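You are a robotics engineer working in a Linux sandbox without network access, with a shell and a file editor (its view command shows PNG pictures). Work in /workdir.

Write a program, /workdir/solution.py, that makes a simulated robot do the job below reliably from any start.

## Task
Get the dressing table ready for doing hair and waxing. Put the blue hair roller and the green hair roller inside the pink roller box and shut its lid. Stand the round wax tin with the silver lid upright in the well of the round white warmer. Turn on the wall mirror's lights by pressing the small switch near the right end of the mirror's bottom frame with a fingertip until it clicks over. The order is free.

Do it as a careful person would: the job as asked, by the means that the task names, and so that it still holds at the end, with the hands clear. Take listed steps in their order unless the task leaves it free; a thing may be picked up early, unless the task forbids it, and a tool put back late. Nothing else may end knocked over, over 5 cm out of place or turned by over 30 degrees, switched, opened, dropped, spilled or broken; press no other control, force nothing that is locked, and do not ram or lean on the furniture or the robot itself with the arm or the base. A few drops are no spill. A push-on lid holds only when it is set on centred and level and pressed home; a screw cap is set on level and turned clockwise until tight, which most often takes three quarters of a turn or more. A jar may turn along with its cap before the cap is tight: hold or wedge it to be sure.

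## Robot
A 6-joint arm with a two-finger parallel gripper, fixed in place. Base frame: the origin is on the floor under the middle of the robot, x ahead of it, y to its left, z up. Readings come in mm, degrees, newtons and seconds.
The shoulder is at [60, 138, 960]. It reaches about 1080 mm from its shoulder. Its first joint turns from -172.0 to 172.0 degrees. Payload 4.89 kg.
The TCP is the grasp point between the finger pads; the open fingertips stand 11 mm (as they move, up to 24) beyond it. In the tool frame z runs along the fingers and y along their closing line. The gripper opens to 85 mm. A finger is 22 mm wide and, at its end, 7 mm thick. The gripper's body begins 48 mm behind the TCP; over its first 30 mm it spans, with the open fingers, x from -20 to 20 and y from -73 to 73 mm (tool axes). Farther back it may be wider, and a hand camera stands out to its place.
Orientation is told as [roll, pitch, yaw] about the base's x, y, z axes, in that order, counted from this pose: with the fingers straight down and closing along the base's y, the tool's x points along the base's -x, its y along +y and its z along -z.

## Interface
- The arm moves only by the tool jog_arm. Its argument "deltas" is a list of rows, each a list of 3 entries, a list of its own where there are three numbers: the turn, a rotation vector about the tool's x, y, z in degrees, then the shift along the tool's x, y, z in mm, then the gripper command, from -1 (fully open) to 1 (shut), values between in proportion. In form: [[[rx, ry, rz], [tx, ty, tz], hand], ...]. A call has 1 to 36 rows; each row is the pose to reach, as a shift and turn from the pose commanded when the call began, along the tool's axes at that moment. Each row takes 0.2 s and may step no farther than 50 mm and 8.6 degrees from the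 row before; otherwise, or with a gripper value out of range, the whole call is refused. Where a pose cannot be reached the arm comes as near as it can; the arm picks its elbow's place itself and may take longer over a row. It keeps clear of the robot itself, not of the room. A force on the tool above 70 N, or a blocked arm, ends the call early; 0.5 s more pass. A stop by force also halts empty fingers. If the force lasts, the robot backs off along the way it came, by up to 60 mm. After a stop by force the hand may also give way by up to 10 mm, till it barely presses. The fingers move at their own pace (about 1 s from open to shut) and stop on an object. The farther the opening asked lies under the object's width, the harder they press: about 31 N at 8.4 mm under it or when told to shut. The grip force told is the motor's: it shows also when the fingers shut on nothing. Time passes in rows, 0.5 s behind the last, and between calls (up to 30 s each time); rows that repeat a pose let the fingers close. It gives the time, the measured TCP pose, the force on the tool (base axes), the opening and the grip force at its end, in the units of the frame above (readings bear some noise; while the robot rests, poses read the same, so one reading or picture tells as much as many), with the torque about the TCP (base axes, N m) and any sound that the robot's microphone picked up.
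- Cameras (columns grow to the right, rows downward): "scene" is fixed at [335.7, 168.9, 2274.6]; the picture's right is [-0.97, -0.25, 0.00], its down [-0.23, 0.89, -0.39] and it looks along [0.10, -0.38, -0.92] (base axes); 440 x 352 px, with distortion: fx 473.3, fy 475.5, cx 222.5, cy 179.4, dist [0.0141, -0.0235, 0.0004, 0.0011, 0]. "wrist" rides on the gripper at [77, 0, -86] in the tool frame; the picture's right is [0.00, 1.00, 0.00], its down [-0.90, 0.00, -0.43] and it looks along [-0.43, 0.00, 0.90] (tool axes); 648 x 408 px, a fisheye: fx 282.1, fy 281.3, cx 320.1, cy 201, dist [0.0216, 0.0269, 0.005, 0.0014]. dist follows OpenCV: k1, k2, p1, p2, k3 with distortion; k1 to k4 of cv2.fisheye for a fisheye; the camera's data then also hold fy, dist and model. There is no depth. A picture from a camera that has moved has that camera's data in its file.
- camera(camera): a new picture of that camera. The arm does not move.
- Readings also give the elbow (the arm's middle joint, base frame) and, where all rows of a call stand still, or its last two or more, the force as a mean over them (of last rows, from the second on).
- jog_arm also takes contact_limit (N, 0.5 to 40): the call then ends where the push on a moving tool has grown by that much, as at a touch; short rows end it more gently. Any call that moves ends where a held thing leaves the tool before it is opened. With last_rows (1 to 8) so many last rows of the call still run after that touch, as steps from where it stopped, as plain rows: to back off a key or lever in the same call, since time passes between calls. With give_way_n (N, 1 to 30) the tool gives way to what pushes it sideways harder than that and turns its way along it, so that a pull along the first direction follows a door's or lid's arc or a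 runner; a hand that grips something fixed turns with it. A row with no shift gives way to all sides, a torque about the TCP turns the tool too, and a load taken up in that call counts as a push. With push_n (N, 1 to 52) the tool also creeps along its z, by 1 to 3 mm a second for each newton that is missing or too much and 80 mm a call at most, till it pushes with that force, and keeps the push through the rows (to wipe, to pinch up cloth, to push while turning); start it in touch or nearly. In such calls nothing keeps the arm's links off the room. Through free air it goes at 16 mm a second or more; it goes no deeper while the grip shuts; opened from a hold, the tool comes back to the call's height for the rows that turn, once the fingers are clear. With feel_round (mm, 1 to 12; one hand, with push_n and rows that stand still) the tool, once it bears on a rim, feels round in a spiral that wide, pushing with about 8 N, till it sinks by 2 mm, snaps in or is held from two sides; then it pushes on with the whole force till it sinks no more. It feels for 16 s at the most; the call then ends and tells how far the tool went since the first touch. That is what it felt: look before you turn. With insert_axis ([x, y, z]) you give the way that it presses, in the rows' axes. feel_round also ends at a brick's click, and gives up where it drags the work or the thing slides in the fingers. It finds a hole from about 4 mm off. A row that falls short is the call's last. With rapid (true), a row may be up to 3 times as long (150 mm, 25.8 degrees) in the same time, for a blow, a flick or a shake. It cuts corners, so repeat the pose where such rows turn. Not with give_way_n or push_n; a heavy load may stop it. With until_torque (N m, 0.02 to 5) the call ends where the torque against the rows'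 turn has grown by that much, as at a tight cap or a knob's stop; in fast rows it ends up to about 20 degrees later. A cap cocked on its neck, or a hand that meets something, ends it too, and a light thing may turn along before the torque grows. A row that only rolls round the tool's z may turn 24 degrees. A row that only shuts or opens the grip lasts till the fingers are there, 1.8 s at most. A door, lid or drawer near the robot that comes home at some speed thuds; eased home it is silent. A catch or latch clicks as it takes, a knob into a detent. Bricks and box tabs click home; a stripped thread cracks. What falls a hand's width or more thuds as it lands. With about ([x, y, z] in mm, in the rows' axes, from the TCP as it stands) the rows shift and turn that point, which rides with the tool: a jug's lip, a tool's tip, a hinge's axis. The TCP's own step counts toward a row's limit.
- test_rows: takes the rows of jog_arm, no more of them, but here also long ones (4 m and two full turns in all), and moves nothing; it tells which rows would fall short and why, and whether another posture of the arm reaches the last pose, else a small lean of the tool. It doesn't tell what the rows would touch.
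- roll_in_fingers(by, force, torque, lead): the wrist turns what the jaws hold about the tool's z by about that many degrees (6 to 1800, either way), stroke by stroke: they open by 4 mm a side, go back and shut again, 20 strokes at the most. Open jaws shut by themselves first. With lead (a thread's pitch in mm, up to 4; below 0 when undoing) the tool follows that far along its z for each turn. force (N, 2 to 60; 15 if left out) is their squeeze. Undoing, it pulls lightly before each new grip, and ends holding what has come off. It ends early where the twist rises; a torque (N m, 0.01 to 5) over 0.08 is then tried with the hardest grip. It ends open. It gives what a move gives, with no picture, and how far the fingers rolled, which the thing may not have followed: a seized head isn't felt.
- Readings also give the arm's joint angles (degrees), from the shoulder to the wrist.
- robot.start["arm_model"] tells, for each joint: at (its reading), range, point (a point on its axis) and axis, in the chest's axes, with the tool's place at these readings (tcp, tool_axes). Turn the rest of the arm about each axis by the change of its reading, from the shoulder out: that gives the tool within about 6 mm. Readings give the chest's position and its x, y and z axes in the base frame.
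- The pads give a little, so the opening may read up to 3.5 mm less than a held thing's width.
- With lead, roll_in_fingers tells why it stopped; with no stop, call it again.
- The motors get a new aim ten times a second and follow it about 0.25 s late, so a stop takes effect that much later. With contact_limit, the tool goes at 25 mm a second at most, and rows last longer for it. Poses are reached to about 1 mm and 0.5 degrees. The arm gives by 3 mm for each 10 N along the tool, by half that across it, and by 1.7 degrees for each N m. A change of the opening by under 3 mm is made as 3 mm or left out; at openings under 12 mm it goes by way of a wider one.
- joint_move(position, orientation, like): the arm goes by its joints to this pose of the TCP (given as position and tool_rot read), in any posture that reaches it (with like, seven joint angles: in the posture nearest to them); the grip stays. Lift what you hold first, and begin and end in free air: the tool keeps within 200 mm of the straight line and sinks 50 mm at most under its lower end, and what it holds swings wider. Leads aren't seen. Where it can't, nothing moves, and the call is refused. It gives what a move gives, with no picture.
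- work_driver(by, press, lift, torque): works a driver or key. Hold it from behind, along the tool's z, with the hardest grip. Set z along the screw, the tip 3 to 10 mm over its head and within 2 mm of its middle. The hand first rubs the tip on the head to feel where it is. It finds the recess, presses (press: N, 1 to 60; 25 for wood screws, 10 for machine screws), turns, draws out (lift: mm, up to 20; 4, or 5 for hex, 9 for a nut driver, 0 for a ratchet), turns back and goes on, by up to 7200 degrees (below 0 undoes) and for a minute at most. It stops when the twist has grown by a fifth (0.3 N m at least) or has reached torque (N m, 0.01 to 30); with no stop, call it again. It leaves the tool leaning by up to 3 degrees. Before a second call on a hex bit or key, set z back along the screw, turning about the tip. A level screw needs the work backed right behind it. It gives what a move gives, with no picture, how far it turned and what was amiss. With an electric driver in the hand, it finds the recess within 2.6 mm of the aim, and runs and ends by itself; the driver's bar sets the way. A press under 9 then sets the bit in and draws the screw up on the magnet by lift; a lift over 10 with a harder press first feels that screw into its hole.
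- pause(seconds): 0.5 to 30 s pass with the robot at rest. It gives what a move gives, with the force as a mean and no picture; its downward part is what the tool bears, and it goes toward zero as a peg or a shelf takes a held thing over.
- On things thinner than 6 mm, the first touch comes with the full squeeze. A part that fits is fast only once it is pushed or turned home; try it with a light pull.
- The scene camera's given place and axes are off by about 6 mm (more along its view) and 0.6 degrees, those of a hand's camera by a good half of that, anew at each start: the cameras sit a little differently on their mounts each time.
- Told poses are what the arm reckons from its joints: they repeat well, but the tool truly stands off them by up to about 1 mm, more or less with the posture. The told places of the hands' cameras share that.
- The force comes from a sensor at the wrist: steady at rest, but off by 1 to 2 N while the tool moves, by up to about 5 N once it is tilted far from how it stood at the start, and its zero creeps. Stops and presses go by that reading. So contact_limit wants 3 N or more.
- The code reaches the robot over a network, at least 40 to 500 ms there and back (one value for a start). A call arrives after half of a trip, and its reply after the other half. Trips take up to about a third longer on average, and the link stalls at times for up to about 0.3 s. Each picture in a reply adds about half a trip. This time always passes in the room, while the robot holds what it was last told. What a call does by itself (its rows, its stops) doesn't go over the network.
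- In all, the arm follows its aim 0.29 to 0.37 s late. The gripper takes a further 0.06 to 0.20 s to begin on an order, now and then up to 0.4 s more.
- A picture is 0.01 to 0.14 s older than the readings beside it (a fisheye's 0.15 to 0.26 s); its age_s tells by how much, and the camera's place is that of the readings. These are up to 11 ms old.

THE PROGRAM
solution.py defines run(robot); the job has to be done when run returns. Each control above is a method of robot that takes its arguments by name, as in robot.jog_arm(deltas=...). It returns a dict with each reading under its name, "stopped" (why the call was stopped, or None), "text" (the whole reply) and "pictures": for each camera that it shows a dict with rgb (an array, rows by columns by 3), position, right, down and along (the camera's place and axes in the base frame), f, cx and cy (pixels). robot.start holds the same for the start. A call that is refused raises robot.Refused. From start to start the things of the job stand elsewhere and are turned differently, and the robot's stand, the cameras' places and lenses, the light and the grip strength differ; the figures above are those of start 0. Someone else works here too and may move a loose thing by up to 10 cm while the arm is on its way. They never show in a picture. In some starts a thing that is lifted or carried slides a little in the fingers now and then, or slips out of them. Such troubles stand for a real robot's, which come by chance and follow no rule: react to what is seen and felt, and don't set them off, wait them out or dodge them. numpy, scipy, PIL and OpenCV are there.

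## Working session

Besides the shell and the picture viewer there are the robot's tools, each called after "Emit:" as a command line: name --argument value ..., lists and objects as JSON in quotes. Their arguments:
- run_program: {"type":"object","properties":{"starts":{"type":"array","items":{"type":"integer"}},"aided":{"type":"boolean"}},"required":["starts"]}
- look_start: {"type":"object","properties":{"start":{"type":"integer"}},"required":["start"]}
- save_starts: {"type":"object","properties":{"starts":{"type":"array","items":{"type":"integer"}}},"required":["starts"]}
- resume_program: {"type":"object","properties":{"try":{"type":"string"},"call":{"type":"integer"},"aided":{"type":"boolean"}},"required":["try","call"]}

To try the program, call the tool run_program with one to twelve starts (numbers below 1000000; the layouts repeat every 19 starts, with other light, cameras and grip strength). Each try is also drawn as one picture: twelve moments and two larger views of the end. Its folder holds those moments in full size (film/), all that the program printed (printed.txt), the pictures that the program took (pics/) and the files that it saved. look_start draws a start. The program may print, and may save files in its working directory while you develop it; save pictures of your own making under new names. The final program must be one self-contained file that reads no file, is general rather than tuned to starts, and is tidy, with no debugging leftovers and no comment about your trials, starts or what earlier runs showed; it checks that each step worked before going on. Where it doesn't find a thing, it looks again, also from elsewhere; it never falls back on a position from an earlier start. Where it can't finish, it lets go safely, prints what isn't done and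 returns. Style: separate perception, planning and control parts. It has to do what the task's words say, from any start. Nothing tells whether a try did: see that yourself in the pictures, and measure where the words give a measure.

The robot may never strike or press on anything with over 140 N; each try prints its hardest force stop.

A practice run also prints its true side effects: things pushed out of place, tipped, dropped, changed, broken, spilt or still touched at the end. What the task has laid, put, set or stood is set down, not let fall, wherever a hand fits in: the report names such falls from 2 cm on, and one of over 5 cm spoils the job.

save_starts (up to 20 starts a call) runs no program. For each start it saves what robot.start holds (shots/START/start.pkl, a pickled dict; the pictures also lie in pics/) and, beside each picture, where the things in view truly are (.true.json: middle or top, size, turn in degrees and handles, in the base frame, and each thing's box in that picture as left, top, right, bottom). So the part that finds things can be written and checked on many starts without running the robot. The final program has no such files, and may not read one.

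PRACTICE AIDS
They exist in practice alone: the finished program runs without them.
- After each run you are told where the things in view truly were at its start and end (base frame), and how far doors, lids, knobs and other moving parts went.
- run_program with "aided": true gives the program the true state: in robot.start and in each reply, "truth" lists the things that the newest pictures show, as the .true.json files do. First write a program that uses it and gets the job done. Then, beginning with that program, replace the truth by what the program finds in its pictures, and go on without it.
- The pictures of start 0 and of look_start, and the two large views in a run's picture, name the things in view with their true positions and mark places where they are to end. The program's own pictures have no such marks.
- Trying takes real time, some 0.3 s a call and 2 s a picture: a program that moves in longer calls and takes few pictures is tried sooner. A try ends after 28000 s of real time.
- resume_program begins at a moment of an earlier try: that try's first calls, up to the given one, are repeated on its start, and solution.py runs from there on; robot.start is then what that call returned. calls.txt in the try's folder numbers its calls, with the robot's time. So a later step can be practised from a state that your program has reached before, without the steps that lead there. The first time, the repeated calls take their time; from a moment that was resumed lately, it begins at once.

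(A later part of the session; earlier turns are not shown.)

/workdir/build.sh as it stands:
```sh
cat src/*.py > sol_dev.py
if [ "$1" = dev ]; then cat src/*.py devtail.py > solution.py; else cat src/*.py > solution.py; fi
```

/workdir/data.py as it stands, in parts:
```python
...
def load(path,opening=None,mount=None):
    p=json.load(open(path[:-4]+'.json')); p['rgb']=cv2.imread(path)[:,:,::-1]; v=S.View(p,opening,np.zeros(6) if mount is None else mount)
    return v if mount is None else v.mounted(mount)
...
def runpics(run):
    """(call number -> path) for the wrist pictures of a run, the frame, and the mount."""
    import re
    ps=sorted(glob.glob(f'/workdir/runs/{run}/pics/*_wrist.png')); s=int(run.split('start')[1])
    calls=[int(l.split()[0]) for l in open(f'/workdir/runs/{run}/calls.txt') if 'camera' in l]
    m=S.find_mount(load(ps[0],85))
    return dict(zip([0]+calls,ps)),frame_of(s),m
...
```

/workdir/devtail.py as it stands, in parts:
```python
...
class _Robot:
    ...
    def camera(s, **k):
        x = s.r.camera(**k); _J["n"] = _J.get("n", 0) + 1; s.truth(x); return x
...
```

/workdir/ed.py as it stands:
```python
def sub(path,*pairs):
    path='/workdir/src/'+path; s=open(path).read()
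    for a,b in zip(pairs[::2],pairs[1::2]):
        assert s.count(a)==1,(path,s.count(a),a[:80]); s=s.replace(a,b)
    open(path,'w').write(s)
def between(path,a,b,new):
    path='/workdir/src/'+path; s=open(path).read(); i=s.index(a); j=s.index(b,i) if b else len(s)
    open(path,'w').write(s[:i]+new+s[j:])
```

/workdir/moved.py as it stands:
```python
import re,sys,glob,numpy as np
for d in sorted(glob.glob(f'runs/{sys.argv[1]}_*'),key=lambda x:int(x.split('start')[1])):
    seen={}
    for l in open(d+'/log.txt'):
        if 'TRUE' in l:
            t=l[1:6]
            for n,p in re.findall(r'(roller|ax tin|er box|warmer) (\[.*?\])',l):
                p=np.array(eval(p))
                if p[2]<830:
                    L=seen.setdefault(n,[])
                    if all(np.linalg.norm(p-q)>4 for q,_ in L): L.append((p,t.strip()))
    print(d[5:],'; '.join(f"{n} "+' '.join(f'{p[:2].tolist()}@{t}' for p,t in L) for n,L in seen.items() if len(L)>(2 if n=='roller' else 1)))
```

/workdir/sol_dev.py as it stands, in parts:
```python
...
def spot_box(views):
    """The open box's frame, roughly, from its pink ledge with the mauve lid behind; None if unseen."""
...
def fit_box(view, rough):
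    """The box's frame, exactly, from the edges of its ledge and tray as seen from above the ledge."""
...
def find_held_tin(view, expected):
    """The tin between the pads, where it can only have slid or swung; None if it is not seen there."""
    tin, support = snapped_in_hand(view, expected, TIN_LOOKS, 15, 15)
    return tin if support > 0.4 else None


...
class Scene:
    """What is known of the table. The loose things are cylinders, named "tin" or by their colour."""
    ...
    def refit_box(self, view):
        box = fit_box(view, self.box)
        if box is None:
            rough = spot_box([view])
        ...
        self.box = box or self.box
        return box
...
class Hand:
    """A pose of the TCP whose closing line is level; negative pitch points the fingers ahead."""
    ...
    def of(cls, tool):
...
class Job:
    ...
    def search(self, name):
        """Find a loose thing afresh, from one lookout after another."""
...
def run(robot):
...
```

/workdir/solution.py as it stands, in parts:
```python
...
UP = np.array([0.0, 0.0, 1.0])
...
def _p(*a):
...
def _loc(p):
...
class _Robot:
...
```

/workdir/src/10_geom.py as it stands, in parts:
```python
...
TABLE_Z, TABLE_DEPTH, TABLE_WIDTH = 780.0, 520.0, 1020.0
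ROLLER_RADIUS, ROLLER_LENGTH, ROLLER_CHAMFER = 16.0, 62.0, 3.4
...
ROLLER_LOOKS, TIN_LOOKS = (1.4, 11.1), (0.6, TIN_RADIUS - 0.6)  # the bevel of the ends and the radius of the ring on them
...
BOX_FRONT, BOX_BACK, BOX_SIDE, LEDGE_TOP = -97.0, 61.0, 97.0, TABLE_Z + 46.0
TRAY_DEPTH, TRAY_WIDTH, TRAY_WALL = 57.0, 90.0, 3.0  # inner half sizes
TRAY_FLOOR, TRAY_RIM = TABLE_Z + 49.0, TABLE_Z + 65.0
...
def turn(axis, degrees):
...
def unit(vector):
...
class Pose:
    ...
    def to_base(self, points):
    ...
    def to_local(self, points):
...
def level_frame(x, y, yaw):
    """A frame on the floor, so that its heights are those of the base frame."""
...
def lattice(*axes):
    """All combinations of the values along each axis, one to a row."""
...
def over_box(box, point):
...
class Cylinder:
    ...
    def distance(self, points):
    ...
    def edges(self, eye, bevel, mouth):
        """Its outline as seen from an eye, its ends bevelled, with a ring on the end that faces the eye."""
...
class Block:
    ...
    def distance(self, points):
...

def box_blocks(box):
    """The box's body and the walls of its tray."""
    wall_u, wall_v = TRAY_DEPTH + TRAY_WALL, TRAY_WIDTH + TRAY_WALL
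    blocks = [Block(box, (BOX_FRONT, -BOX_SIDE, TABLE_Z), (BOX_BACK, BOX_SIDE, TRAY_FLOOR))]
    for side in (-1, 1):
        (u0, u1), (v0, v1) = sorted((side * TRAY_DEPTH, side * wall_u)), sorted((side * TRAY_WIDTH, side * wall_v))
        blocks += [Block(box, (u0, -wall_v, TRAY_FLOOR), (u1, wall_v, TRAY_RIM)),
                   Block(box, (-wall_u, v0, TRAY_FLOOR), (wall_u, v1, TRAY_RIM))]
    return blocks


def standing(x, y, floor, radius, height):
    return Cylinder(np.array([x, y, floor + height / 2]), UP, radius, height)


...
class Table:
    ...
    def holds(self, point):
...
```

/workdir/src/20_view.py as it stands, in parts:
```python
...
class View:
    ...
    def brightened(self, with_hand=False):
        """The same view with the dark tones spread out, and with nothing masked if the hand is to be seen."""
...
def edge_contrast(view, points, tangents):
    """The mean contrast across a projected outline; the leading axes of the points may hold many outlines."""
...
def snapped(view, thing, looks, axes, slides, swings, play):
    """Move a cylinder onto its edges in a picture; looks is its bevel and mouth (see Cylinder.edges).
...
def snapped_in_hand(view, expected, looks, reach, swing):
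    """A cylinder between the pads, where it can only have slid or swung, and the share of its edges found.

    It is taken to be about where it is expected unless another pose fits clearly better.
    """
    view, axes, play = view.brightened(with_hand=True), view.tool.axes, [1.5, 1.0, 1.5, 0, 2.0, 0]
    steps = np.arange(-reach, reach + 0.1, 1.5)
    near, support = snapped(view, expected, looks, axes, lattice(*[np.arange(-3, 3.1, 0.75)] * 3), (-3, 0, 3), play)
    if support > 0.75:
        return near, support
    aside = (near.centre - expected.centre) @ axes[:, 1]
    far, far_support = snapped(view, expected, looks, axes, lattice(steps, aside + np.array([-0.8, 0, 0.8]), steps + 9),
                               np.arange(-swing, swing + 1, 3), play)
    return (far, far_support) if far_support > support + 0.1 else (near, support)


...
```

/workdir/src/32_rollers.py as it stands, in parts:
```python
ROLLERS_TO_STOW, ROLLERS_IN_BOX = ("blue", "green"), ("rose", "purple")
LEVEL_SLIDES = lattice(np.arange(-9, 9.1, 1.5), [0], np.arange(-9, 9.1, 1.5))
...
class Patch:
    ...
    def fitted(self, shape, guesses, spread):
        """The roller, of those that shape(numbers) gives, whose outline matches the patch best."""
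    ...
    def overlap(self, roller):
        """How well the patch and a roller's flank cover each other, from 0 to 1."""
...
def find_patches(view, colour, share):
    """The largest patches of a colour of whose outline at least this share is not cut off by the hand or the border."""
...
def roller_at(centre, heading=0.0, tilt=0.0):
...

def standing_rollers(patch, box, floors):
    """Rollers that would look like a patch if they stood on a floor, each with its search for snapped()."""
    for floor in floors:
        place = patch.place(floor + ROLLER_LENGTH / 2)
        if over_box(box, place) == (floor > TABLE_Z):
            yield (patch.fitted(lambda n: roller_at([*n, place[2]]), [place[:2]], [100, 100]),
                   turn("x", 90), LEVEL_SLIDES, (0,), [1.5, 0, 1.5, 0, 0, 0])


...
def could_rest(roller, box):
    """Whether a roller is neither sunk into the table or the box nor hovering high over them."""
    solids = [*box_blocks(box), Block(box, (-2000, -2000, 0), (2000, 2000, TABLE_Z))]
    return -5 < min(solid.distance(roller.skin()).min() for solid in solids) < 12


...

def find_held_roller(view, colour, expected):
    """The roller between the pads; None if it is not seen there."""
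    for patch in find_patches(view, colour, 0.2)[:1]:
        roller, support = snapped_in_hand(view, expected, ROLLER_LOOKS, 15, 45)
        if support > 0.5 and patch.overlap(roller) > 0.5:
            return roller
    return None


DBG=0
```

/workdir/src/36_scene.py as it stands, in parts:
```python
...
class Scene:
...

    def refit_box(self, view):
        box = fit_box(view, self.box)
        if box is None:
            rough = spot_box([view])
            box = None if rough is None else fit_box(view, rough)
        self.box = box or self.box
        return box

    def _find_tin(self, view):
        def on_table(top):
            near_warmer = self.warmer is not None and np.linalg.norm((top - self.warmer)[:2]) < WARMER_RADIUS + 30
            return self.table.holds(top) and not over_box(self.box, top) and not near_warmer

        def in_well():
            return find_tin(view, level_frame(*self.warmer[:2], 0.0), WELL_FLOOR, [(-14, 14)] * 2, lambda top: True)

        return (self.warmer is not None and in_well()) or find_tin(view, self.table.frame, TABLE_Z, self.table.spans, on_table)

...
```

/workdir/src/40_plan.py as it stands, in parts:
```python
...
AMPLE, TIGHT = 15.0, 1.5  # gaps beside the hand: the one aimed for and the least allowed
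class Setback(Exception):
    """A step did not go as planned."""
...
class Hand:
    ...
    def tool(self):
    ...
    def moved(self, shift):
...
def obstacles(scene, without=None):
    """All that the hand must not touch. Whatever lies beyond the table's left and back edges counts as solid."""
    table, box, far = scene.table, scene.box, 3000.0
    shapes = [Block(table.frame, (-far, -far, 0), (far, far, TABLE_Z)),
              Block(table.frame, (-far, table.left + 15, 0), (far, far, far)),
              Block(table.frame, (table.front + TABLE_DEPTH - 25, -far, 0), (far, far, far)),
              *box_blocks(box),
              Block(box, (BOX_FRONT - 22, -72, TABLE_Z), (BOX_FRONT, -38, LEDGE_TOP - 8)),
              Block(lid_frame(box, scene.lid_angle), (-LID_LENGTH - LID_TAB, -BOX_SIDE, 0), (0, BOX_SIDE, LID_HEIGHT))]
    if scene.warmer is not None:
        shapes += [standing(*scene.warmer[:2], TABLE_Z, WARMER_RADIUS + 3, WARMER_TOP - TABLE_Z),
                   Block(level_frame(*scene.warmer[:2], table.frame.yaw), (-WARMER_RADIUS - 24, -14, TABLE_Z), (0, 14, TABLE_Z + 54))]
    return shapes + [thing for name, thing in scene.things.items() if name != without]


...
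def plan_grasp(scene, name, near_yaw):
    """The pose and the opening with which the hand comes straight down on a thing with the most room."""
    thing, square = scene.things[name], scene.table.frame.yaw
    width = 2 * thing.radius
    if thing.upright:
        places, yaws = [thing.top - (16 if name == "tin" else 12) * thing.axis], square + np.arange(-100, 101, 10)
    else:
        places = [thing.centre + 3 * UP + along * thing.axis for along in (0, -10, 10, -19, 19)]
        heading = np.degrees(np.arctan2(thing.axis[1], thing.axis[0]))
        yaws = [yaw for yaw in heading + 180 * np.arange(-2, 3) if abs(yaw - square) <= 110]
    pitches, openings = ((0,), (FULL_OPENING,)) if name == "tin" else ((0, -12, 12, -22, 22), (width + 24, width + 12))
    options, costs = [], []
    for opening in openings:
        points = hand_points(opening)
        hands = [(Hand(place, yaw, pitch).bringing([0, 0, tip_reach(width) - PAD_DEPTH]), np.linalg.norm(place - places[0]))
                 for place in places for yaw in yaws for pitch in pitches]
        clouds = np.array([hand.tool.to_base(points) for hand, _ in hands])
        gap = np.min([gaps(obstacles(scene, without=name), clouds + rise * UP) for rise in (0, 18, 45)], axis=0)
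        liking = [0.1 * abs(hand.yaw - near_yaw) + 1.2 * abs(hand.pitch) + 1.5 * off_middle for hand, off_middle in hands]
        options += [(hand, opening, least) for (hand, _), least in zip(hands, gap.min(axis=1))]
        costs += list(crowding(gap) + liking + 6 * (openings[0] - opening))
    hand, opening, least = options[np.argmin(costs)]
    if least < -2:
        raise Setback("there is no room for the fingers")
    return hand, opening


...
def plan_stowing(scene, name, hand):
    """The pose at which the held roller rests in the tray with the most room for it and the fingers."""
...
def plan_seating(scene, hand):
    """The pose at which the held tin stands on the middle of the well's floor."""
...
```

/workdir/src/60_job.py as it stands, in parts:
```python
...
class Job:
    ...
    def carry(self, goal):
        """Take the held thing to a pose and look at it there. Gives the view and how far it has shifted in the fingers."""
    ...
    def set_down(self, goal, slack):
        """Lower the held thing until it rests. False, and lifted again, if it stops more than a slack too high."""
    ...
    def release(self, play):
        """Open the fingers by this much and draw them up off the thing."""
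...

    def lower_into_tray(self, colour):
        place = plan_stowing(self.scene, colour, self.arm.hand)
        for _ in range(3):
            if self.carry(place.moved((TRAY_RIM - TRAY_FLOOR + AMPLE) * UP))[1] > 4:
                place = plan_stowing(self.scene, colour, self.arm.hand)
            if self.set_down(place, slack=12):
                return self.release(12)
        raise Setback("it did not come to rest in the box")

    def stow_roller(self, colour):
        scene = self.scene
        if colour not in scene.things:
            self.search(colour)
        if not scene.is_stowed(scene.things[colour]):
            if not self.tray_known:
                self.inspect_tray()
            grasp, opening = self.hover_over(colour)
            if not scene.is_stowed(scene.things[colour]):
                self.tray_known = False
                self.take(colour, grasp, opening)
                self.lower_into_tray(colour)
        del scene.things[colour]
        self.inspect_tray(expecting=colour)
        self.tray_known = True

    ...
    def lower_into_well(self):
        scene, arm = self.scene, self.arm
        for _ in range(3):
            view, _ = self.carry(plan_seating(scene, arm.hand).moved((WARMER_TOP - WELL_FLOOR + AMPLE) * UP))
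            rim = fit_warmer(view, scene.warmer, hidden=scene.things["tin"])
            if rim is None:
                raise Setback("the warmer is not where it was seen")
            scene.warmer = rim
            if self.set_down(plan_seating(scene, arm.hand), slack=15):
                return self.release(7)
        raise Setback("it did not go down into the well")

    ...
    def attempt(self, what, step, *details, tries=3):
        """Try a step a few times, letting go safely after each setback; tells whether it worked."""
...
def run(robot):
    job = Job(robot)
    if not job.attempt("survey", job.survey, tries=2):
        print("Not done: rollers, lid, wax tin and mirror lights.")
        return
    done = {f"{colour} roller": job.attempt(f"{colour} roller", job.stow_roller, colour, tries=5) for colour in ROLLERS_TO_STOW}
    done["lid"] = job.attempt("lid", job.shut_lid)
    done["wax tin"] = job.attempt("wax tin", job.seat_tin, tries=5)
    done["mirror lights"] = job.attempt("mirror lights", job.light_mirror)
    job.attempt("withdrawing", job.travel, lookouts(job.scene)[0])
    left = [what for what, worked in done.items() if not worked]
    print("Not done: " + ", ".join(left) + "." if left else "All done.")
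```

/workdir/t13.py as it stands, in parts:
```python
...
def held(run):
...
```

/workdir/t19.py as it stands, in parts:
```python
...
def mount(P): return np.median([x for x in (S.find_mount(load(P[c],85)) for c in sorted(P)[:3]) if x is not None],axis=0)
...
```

View /workdir/v/a.png

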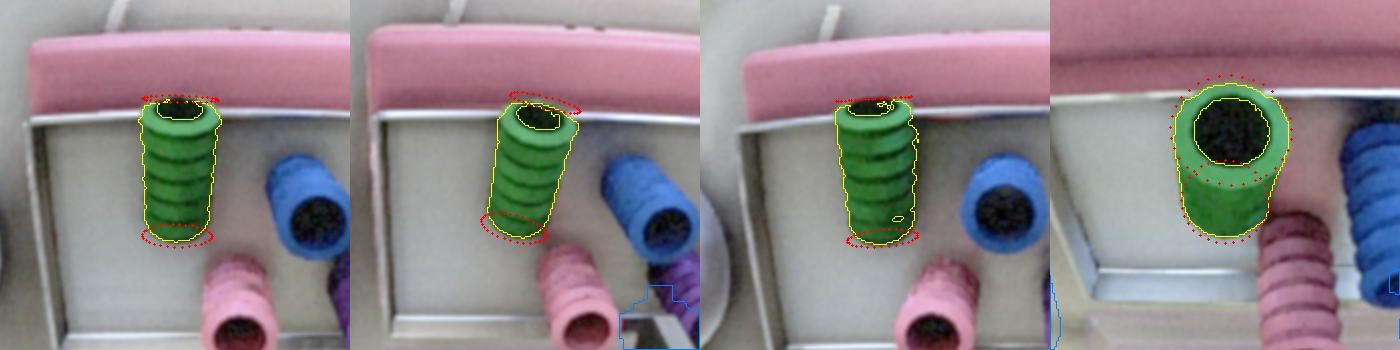

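```bash
cd /workdir; cat > e1.py <<'E'
from ed import *
between('32_rollers.py','def standing_rollers','def find_held_roller','''def resting_rollers(view, patch, box, floor, tilt):
    """The rollers of about this tilt, resting on a floor, that fit a patch: each with a merit up to 1."""
    sine, cosine = np.sin(np.radians(tilt)), np.cos(np.radians(tilt))
    place = patch.place(floor + ROLLER_LENGTH / 2 * cosine + (ROLLER_RADIUS - ROLLER_CHAMFER * cosine) * sine)
    if over_box(box, place) != (floor > TABLE_Z):
        return
    leaning = 0 < tilt < 90
    for headings in ((0, 90), (180, 270)) if leaning else ((0, 60, 120) if tilt else (0,),):
        rough = patch.fitted(lambda n: roller_at([*n[:2], place[2]], n[2], tilt),
                             [[*place[:2], heading] for heading in headings], [100, 100, 500])
        if patch.overlap(rough) > 0.4:
            roller, support = snapped(view, rough, ROLLER_LOOKS, turn("x", 90), LEVEL_SLIDES, (-8, -4, 0, 4, 8) if tilt else (0,),
                                      [1.5, 0.5 * leaning, 1.5, 4 * leaning, 2 * sine, 4 * leaning])
            if DBG: print("   ",tilt,box.to_local(roller.centre).round(),round(np.degrees(np.arccos(abs(roller.axis[2])))),round(support,2),round(patch.overlap(roller),2),roller.distance(tray_rim(box)).min().round())
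            if roller.distance(tray_rim(box)).min() > -5:
                yield roller, support * np.sqrt(patch.overlap(roller)) * (0.88 if leaning else 1.0)


def find_roller(view, colour, table, box, share):
    """The roller of this colour, standing, lying or leaning on the table or the box; None if unseen."""
    patches = [patch for patch in find_patches(view, colour, share) if table.holds(patch.place(TABLE_Z + ROLLER_LENGTH / 2))]
    floors, tilts = ((TABLE_Z, TRAY_FLOOR), ((0,), (90,), (35, 55, 70))) if colour in ROLLERS_TO_STOW else ((TRAY_FLOOR,), ((0,),))
    bright, best = view.brightened(), (None, 0.45)
    for group in tilts:
        fits = [fit for patch in patches for floor in floors for tilt in group for fit in resting_rollers(bright, patch, box, floor, tilt)]
        best = max([best, *fits], key=lambda fit: fit[1])
        if best[1] > 0.7:
            break
    return best[0]


''')
between('10_geom.py','def box_blocks','def standing(x','''def tray_rim(box):
    """Points along the top of the tray's walls."""
    corners = np.array([(1, 1), (1, -1), (-1, -1), (-1, 1), (1, 1)]) * [TRAY_DEPTH + 1, TRAY_WIDTH + 1]
    return box.to_base(np.vstack([np.linspace([*a, TRAY_RIM], [*b, TRAY_RIM], 30) for a, b in zip(corners, corners[1:])]))


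''')
sub('40_plan.py','              *box_blocks(box),\n','''              Block(box, (BOX_FRONT, -BOX_SIDE, TABLE_Z), (BOX_BACK, BOX_SIDE, TRAY_FLOOR)),\n''',
'    shapes = [Block(table','    wall_u, wall_v = TRAY_DEPTH + TRAY_WALL, TRAY_WIDTH + TRAY_WALL\n    shapes = [Block(table',
'    if scene.warmer is not None:\n        shapes','''    for side in (-1, 1):
        (u0, u1), (v0, v1) = sorted((side * TRAY_DEPTH, side * wall_u)), sorted((side * TRAY_WIDTH, side * wall_v))
        shapes += [Block(box, (u0, -wall_v, TRAY_FLOOR), (u1, wall_v, TRAY_RIM)),
                   Block(box, (-wall_u, v0, TRAY_FLOOR), (wall_u, v1, TRAY_RIM))]
    if scene.warmer is not None:
        shapes''')
E
python e1.py; sh build.sh dev; python t19.py; cat > t20.py <<'E'
from t19 import *
import glob,re
from multiprocessing import Pool
def one(run):
    P,F,m=runpics(run); m=mount(P); out=[]; rng=np.random.default_rng(0)
    for c,col,p,t in held(run):
        v=load(P[c],31.6,m); loc=v.tool.to_local(F.to_base(p))
        for k in range(3):
            off=rng.uniform(-1.5,1.5,3)+(0 if k<2 else np.array([5,0,-10]))
            e=S.Cylinder(v.tool.to_base(np.r_[loc[0],0,loc[2]]+off),-v.tool.axes[:,2] if t>3 or k<2 else S.unit(-v.tool.axes[:,2]+.3*v.tool.axes[:,0]),16,62); r=S.find_held_roller(v,col,e)
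            if r is None: out.append((run,c,k,99,99,99,99)); continue
            out.append((run,c,k,*(v.tool.to_local(r.centre)-loc).round(1),round(np.degrees(np.arccos(abs(r.axis[2])))-t)))
    return out
if __name__=='__main__':
    with Pool(2) as p: R=sum(p.map(one,[x[5:] for x in sorted(glob.glob('runs/01[01]_*'))]),[])
    E=np.array([r[3:] for r in R],float); K=np.array([r[2] for r in R])
    for k in range(3): print(k,len(E[K==k]),np.median(np.abs(E[K==k]),0),np.percentile(np.abs(E[K==k]),90,axis=0))
    for r in R:
        if max(np.abs(r[3:6]))>4.5 or abs(r[6])>6: print(*r)
E
OMP_NUM_THREADS=1 python t20.py
```

```text
    0 [-39. -25. 860.] 0 0.66 0.68 3.0
    90 [-37. -25. 845.] 90 0.83 0.87 -10.0
    35 [-41. -24. 862.] 30 0.6 0.8 -8.0
    35 [-41. -25. 862.] 30 0.56 0.8 -8.0
    55 [-38. -24. 858.] 57 0.72 0.86 6.0
    55 [-38. -24. 858.] 57 0.72 0.87 6.0
    70 [-38. -24. 853.] 66 0.73 0.85 -0.0
    70 [-38. -24. 853.] 66 0.73 0.85 -0.0
35 ([-38.0, -24.0, 858.0], 57) 1.7
    0 [-50. -29. 860.] 0 0.62 0.61 -8.0
    90 [-37. -23. 845.] 90 0.69 0.83 -10.0
    35 [-44. -27. 862.] 31 0.67 0.79 -9.0
    35 [-44. -27. 862.] 32 0.66 0.79 -9.0
    55 [-38. -26. 858.] 58 0.72 0.88 6.0
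    55 [-38. -26. 858.] 58 0.72 0.87 6.0
    70 [-38. -25. 853.] 66 0.89 0.86 -0.0
    70 [-38. -25. 853.] 66 0.86 0.85 -0.0
37 ([-38.0, -25.0, 853.0], 66) 1.4
    0 [-53. -20. 860.] 0 0.62 0.46 -10.0
    90 [-37. -27. 845.] 90 0.69 0.89 -10.0
    35 [-41. -23. 862.] 35 0.75 0.82 -7.0
    35 [-40. -23. 862.] 35 0.75 0.82 -7.0
    55 [-38. -22. 858.] 58 0.71 0.83 6.0
    55 [-38. -22. 858.] 58 0.71 0.83 6.0
    70 [-36. -24. 853.] 70 0.76 0.82 -1.0
    70 [-36. -24. 853.] 70 0.76 0.82 -1.0
39 ([-36.0, -24.0, 853.0], 70) 1.7
    0 [-44. -27. 860.] 0 0.44 0.54 -2.0
    90 [-22. -27. 845.] 90 0.61 0.69 5.0
    35 [-56. -26. 862.] 33 0.63 0.73 -5.0
    35 [-55. -22. 862.] 33 0.65 0.73 -5.0
    55 [-47. -25. 858.] 55 0.69 0.76 1.0
    55 [-47. -25. 858.] 55 0.68 0.76 1.0
    70 [-39. -25. 853.] 67 0.72 0.89 -1.0
    70 [-39. -25. 853.] 67 0.72 0.89 -1.0
43 ([-39.0, -25.0, 853.0], 67) 1.5
0 52 [0.9 0.8 0.6 0. ] [1.7  1.09 1.5  1.  ]
1 52 [0.9 0.8 0.6 0. ] [1.7  1.2  1.89 1.  ]
2 52 [1.15 0.8  0.7  0.  ] [ 4.38  1.2  10.19 13.  ]
010_start2 64 2 4.4 -1.2 -9.5 12
010_start2 87 2 3.8 -0.4 -10.1 14
010_start4 32 2 4.4 0.0 -10.2 14
010_start4 68 2 6.5 -0.7 -11.9 11
010_start4 73 2 5.8 -1.2 -9.9 -4
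010_start4 83 2 6.5 -0.1 -12.1 13
010_start5 11 1 -0.0 -1.1 -3.0 16
010_start5 11 2 3.1 0.2 -12.2 28
010_start5 26 2 2.4 2.3 -11.3 16
011_start12 24 2 4.2 0.2 -6.8 13
011_start18 24 2 6.6 1.4 -11.3 16
011_start8 24 1 3.3 -2.2 0.1 13
```

```bash
cd /workdir; cat > t21.py <<'E'
from t19 import *
import glob,re,pickle
from multiprocessing import Pool
def one(run):
    P,F,m=runpics(run); m=mount(P); out=[]; rng=np.random.default_rng(0)
    for c,col,p,t in held(run):
        v=load(P[c],31.6,m); loc=v.tool.to_local(F.to_base(p)); b=v.brightened(True); axes=v.tool.axes; play=[1.5, 1.0, 1.5, 0, 2.0, 0]
        if t>3 and '010' in run: continue
        for k in range(4):
            off=rng.uniform(-1.2,1.2,3)+np.array([0,0,-10])*(k>=2)
            e=S.Cylinder(v.tool.to_base(np.r_[loc[0],0,loc[2]]+off),S.unit(-axes[:,2]+(k==3)*rng.choice([-.35,.35])*axes[:,0]),16,62)
            res=[]
            near,s1=S.snapped(b,e,S.ROLLER_LOOKS,axes,S.lattice(*[np.arange(-3,3.1,.75)]*3),(-3,0,3),play)
            st=np.arange(-15,15.1,1.5); a=(near.centre-e.centre)@axes[:,1]
            far,s2=S.snapped(b,e,S.ROLLER_LOOKS,axes,S.lattice(st,a+np.array([-.8,0,.8]),st+9),np.arange(-45,46,3),play)
            for r,s in ((near,s1),(far,s2)):
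                foot=v.tool.to_local(r.centre-31*r.axis)-(loc+[0,0,31])
                res+=[s,S.edge_contrast(b,*r.edges(v.camera.origin,*S.ROLLER_LOOKS)),np.linalg.norm(foot),np.degrees(np.arccos(abs(r.axis@axes[:,2])))]
            out.append((k,*res))
    return out
if __name__=='__main__':
    with Pool(2) as p: R=np.array(sum(p.map(one,[x[5:] for x in sorted(glob.glob('runs/01[01]_*'))]),[]))
    np.save('v/R.npy',R); np.set_printoptions(precision=2,suppress=True,linewidth=150)
    for k in range(4):
        X=R[R[:,0]==k]; print(k,'near sup',np.percentile(X[:,1],[0,10,50,90,100]),'near bad',((X[:,3]>6)|(X[:,4]>8)).sum(),'far bad',((X[:,7]>6)|(X[:,8]>8)).sum(),len(X))
    X=R[(R[:,0]<2)&((R[:,7]>6)|(R[:,8]>8))]; print(X)
    X=R[(R[:,0]>=2)&(R[:,7]<6)&(R[:,8]<8)&((R[:,3]>6)|(R[:,4]>8))]; print('gain sup',np.percentile(X[:,5]-X[:,1],[0,10,25,50]),'gain con',np.percentile(X[:,6]/X[:,2],[0,10,25,50]))
E
OMP_NUM_THREADS=1 python t21.py
```

```text
0 near sup [0.62 0.8  0.86 0.91 0.97] near bad 1 far bad 4 49
1 near sup [0.65 0.77 0.86 0.91 0.94] near bad 0 far bad 4 49
2 near sup [0.39 0.53 0.66 0.75 0.78] near bad 28 far bad 9 49
3 near sup [0.47 0.53 0.62 0.72 0.77] near bad 49 far bad 9 49
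[[ 0.    0.83  0.16  3.43  0.08  0.88  0.2   4.85 11.5 ]
 [ 1.    0.76  0.17  3.82  2.11  0.85  0.2   4.86 11.59]
 [ 0.    0.66  0.17  6.39  4.05  0.85  0.22  5.07 11.63]
 [ 1.    0.69  0.17  5.72  4.4   0.84  0.22  7.28 25.46]
 [ 0.    0.69  0.15  4.16  0.18  0.84  0.21  5.53 11.68]
 [ 1.    0.7   0.16  4.74  2.19  0.88  0.22  5.52 11.65]
 [ 0.    0.62  0.14  4.83  2.87  0.86  0.2   5.77 11.52]
 [ 1.    0.65  0.14  4.89  3.02  0.85  0.2   5.8  11.6 ]]
gain sup [-0.05  0.1   0.14  0.21] gain con [1.02 1.1  1.2  1.33]
```

```bash
cd /workdir; cat > e1.py <<'E'
from ed import *
sub('20_view.py','    if support > 0.75:\n        return near','    if support > 0.8:\n        return near','far_support > support + 0.1','far_support > support + 0.06')
sub('32_rollers.py','''            if DBG: print("   ",tilt,box.to_local(roller.centre).round(),round(np.degrees(np.arccos(abs(roller.axis[2])))),round(support,2),round(patch.overlap(roller),2),roller.distance(tray_rim(box)).min().round())\n''','','DBG=0\n','')
E
python e1.py; sh build.sh dev; sed -i 's/-v.tool.axes\[:,2\] if t>3 or k<2 else S.unit(-v.tool.axes\[:,2\]+.3\*v.tool.axes\[:,0\])/S.unit((-v.tool.axes[:,2] if t>3 else S.UP)+.3*(k==2)*v.tool.axes[:,0])/' t20.py;  OMP_NUM_THREADS=1 python t20.py; cat > t22.py <<'E'
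from t19 import *
import glob,re
from multiprocessing import Pool
def one(run):
    P,F,m=runpics(run); m=mount(P); out=[]
    L=open(f'runs/{run}/log.txt').read().split('\n')
    for a,b in zip(L,L[1:]):
        if 'find_held_tin' in b and 'TRUE' in a:
            c=int(re.search(r'c(\d+)',b).group(1)); k=re.search(r'in lid \[(.*?)\] t(\d+)',a); p=np.array(eval(k.group(1)),float)+[0,0,6.5-37.5]
            v=load(P[c],76,m); s=run[-7:]
            for z in (21,9):
                r=S.find_held_tin(v,S.Cylinder(v.tool.origin-[0,0,z],S.UP,S.TIN_RADIUS,75))
                s+=f" {None if r is None else ((F.to_local(r.centre)-p).round(1).tolist(),round(np.degrees(np.arccos(r.axis[2]))))}"
            out.append(s)
    return out
with Pool(2) as p: print(*sum(p.map(one,[x[5:] for x in sorted(glob.glob('runs/01[01]_*'))]),[]),sep='\n')
E
OMP_NUM_THREADS=1 python t22.py
```

```text
0 52 [0.75 0.75 0.5  0.  ] [1.87 1.09 1.48 1.  ]
1 52 [0.85 0.7  0.6  0.  ] [1.89 1.09 1.8  1.  ]
2 52 [1.   0.7  0.65 0.  ] [ 4.28  1.19  8.97 13.  ]
010_start2 64 2 4.3 -1.2 -9.4 12
010_start2 87 2 3.9 -0.4 -10.1 14
010_start4 73 2 4.7 -0.9 -9.0 -13
010_start5 11 2 4.1 0.1 -10.7 17
010_start5 26 2 2.4 2.3 -11.4 16
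010_start6 11 2 8.4 -0.7 -8.7 13
011_start12 24 2 4.3 0.0 -6.9 13
011_start13 11 2 8.7 -0.9 -12.6 17
011_start14 11 2 -7.7 0.6 7.6 14
_start1 ([-1.5, -0.9, 1.3], 1) ([-1.5, -0.9, 1.3], 1)
_start2 ([-0.2, -1.7, 1.7], 0) ([-0.6, -2.0, 1.7], 0)
_start3 ([-1.8, 1.1, 0.1], 0) ([-3.5, 0.9, 1.0], 0)
_start4 ([-2.0, -0.5, 2.7], 0) ([-3.4, -0.5, 11.9], 0)
_start5 ([-0.9, -0.7, 2.2], 0) ([-2.4, -0.4, 16.2], 2)
_start6 ([-1.7, -0.0, 1.1], 0) ([-1.7, -0.0, 1.1], 0)
start10 ([-1.4, 1.9, 0.7], 1) ([-2.0, 1.6, 0.9], 0)
start11 ([-0.6, -1.4, 1.6], 0) ([-2.6, -2.0, 9.1], 0)
start12 ([-0.9, 0.2, 0.3], 0) ([-1.5, 0.8, 0.8], 0)
start13 ([-1.6, -0.7, 1.4], 1) ([-1.6, -0.7, 1.5], 1)
start14 ([-1.2, 1.4, 1.6], 0) ([-1.2, 1.4, 1.6], 0)
start15 ([-0.3, -0.5, 1.7], 0) ([-0.5, -0.6, 2.0], 0)
start16 ([-1.6, -1.3, 0.6], 1) ([-1.6, -1.3, 0.5], 1)
start17 ([-1.4, 0.7, 1.1], 0) ([-4.1, 0.9, 8.9], 2)
start18 ([-3.8, -0.5, 0.8], 0) ([-4.4, -0.3, 1.1], 0)
_start7 ([-0.2, -1.1, 1.9], 0) ([-1.0, -1.6, 2.5], 0)
_start8 ([-0.9, 0.4, 1.2], 0) ([-0.9, 0.4, 1.2], 0)
_start9 ([-2.6, 1.3, 2.0], 0) ([-3.2, 1.2, 2.2], 0)
```

```bash
cd /workdir; cat > t23.py <<'E'
from t19 import *
import glob
for run in [x[5:] for x in sorted(glob.glob('runs/01[01]_*'))]:
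    P,F,m=runpics(run); m=mount(P); s=run[-7:]
    for c,col,p,t in held(run):
        if p[0]<-100: continue
        v=load(P[c],31.6,m); b=S.fit_box(v,F); G=S.level_frame(*F.to_base([20,-30,0])[:2],F.yaw+5); sc=S.Scene(None,G); b2=sc.refit_box(v)
        f=lambda b: 'None' if b is None else '%.0f,%.0f,%.1f'%(*F.to_local(b.origin)[:2],(b.yaw-F.yaw+180)%360-180)
        s+=f" | y{S.Hand.of(v.tool).yaw-F.yaw:.0f} {f(b)} {f(b2)}"
    print(s)
E
python t23.py
```

```text
_start1 | y0 -3,0,0.4 -3,0,0.4 | y-2 -1,-0,0.2 -0,0,0.8 | y1 -2,-2,-0.1 -2,-2,-0.1
_start2 | y0 0,0,0.0 0,0,0.0 | y0 0,0,0.1 0,0,0.1 | y0 -0,-2,-0.2 -0,-2,-0.1 | y0 0,0,0.2 0,0,0.2 | y0 0,0,-0.1 0,0,-0.1 | y0 0,1,0.1 0,1,0.1
_start3 | y0 -3,2,0.3 -3,2,0.3 | y0 -3,-0,0.1 -3,-0,0.0
_start4 | y0 -1,1,0.2 -1,1,0.2 | y0 -2,1,0.2 6,1,0.1 | y0 -1,1,0.2 -1,1,0.2 | y45 0,-0,0.2 0,-0,0.1 | y0 -0,0,0.2 -0,0,0.2 | y-45 1,2,0.1 1,2,0.1 | y40 -0,-1,0.1 -0,-1,0.0
_start5 | y1 -2,2,0.7 3,18,3.0 | y-0 -1,-0,0.1 -1,-0,0.1
_start6 | y1 -3,1,0.2 -3,1,0.2 | y-0 -4,1,0.4 -4,1,0.4 | y0 -4,-2,0.1 -4,-6,0.1
start10 | y0 -3,3,0.3 -3,3,0.3 | y-0 -2,1,-0.1 -3,3,0.4
start11 | y-1 -1,0,0.0 -1,0,0.0 | y-0 -1,-3,-0.1 -1,-3,-0.1 | y-0 1,-2,-0.5 -0,-3,-1.3 | y-0 -0,-2,-0.2 -0,-2,-0.2 | y-0 -1,-2,-0.1 -1,-2,-0.1
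start12 | y-0 -0,1,-0.2 -0,6,-0.1 | y-1 0,-0,-0.0 0,-5,0.0
start13 | y0 -2,1,0.3 20,-31,4.6 | y0 -3,-3,0.2 20,-32,4.7
start14 | y-0 -2,1,-0.9 5,1,-0.3 | y0 -1,-0,-0.2 -1,-0,-0.0
start15 | y1 1,1,0.2 1,1,0.2 | y0 1,-1,0.1 1,-5,0.1
start16 | y0 -2,0,0.2 -2,0,0.2 | y-0 -3,-2,0.1 -3,-2,0.1
start17 | y-0 -3,3,1.1 6,2,0.2 | y-0 -1,-0,0.1 -1,2,0.2 | y-0 0,-1,-0.3 1,-1,-1.3
start18 | y0 -4,0,0.1 -4,0,0.1 | y45 -2,-3,0.1 -2,-4,0.2
_start7 | y0 -0,-0,-0.1 -0,-0,-0.1 | y-0 -0,-2,-0.1 3,1,2.5
_start8 | y-0 -0,1,0.1 -0,1,0.2 | y-45 1,-0,0.0 1,-9,0.0
_start9 | y-0 -3,3,0.1 -3,3,0.1 | y-0 -2,1,0.4 -2,3,-0.1
```

```bash
cd /workdir; cat > t23.py <<'E'
from t19 import *
import glob
s=''
for run in [x[5:] for x in sorted(glob.glob('runs/01[01]_*'))]:
    P,F,m=runpics(run); m=mount(P)
    for c,col,p,t in held(run):
        if p[0]<-100: continue
        v=load(P[c],31.6,m); t=time.time(); b=S.spot_box([v]); t=time.time()-t
        f=lambda b: 'None' if b is None else '%.0f,%.0f,%.0f'%(*F.to_local(b.origin)[:2],(b.yaw-F.yaw+180)%360-180)
        s+=f" | {f(b)}"
print(s,t)
E
python t23.py
```

```text
 | -0,-3,0 | 1,-5,1 | -1,-0,0 | 2,6,-2 | 2,-1,0 | 2,1,-0 | 2,6,-2 | 2,1,0 | 2,2,0 | 1,5,3 | -0,-11,-2 | -1,5,2 | 7,9,0 | -1,8,-1 | -1,-6,-0 | -2,2,1 | 1,-1,0 | 1,-1,-3 | 5,14,4 | -0,-7,0 | -1,3,0 | -2,-4,0 | -2,-11,0 | -1,8,-0 | -2,9,1 | -3,4,-0 | -1,-2,0 | -2,-7,-0 | -1,-6,-2 | -1,3,-2 | 0,7,-1 | 3,-11,-2 | 1,7,0 | -1,1,0 | 7,2,0 | -1,7,0 | 2,3,-0 | 3,-13,-3 | -1,1,1 | -1,-0,0 | 7,4,0 | 0,7,-0 | 2,-4,-2 | -3,6,1 | -2,-11,-4 | 1,3,0 | 7,5,1 | 2,6,0 | 2,-9,-0 | -2,7,0 | 2,8,-1 0.0720512866973877
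```

```bash
cd /workdir; cat > e1.py <<'E'
from ed import *
between('36_scene.py','    def refit_box','    def _find_tin','''    def box_has_moved(self, view):
        rough = spot_box([view])
        return rough is not None and np.linalg.norm(rough.origin - self.box.origin) > 25

    def refit_box(self, view):
        """See exactly where the box stands and note it; None if this view does not show that."""
        box = None if self.box_has_moved(view) else fit_box(view, self.box)
        if box is None:
            rough = spot_box([view])
            box = None if rough is None else fit_box(view, rough)
        self.box = box or self.box
        return box

''')
sub('40_plan.py','''        places, yaws = [thing.top - (16 if name == "tin" else 12) * thing.axis], square + np.arange(-100, 101, 10)
''','''        places = [thing.top - depth * thing.axis for depth in ((16, 9) if name == "tin" else (12,))]
        yaws = square + np.arange(-100, 101, 10)
''')
between('60_job.py','    def lower_into_tray','    def stow_roller','''    def lower_into_tray(self, colour):
        place = plan_stowing(self.scene, colour, self.arm.hand)
        for _ in range(5):
            view, shift = self.carry(place.moved((TRAY_RIM - TRAY_FLOOR + AMPLE) * UP))
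            if self.scene.box_has_moved(view):
                raise Setback("the box has been moved")
            if shift > 6:
                place = plan_stowing(self.scene, colour, self.arm.hand)
            elif self.set_down(place, slack=12):
                return self.release(12)
        raise Setback("it did not come to rest in the box")

''')
sub('60_job.py','plan_seating(scene, arm.hand), slack=15)','plan_seating(scene, arm.hand), slack=22)',
'''    done = {f"{colour} roller": job.attempt(f"{colour} roller", job.stow_roller, colour, tries=5) for colour in ROLLERS_TO_STOW}
    done["lid"] = job.attempt("lid", job.shut_lid)
    done["wax tin"] = job.attempt("wax tin", job.seat_tin, tries=5)
''','''    done = {f"{colour} roller": job.attempt(f"{colour} roller", job.stow_roller, colour, tries=8) for colour in ROLLERS_TO_STOW}
    done["lid"] = all(done.values()) and job.attempt("lid", job.shut_lid)
    done["wax tin"] = job.attempt("wax tin", job.seat_tin, tries=10)
''')
E
python e1.py; cat > sabotage.py <<'E'

# ---- development only: lets the held thing fall part way through a carry ----
import random as _random
_S = {"left": DROPS, "rng": None}
_jog = _Robot.jog_arm
def _sab(s, **k):
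    j = _J["job"]
    if _S["rng"] is None: _S["rng"] = _random.Random(int(abs(s.start["joint angles"][1] * 1000 + s.start["position"][0] * 10)) + SEED)
    name = j.held and j.held[0]
    import inspect
    if name and _S["left"].get(name) and any(f.function == "carry" for f in inspect.stack()[:6]) and len(k["deltas"]) > 6:
        _S["left"][name] -= 1
        rows = k["deltas"]; lo, hi = WHEN[name]; n = max(1, int((len(rows) - 2) * _S["rng"].uniform(lo, hi)))
        g = 1 - 2 * min(85, j.arm.width + 14) / 85
        new = rows[:n] + [[r[0], r[1], g] for r in rows[n:n + 3]]
        x = dict(_jog(s, deltas=new)); _p("   DROPPED", name, "row", n, "of", len(rows), _loc(x["position"]))
        x = dict(_jog(s, deltas=[[[0, 0, 0], [0, 0, 0], rows[0][2]]] * 4))
        x["stopped"] = "the held thing left the tool"
        return x
    return _jog(s, **k)
_Robot.jog_arm = _sab
E
cat > sab.sh <<'E'
sh build.sh dev; echo "$1" >> solution.py; cat sabotage.py >> solution.py
E
sh sab.sh 'DROPS={"blue":1,"green":1,"tin":1}; SEED=0; WHEN={"blue":(.2,.6),"green":(.5,.95),"tin":(.3,.55)}'; python -m py_compile solution.py
```

```text
(no output)
```

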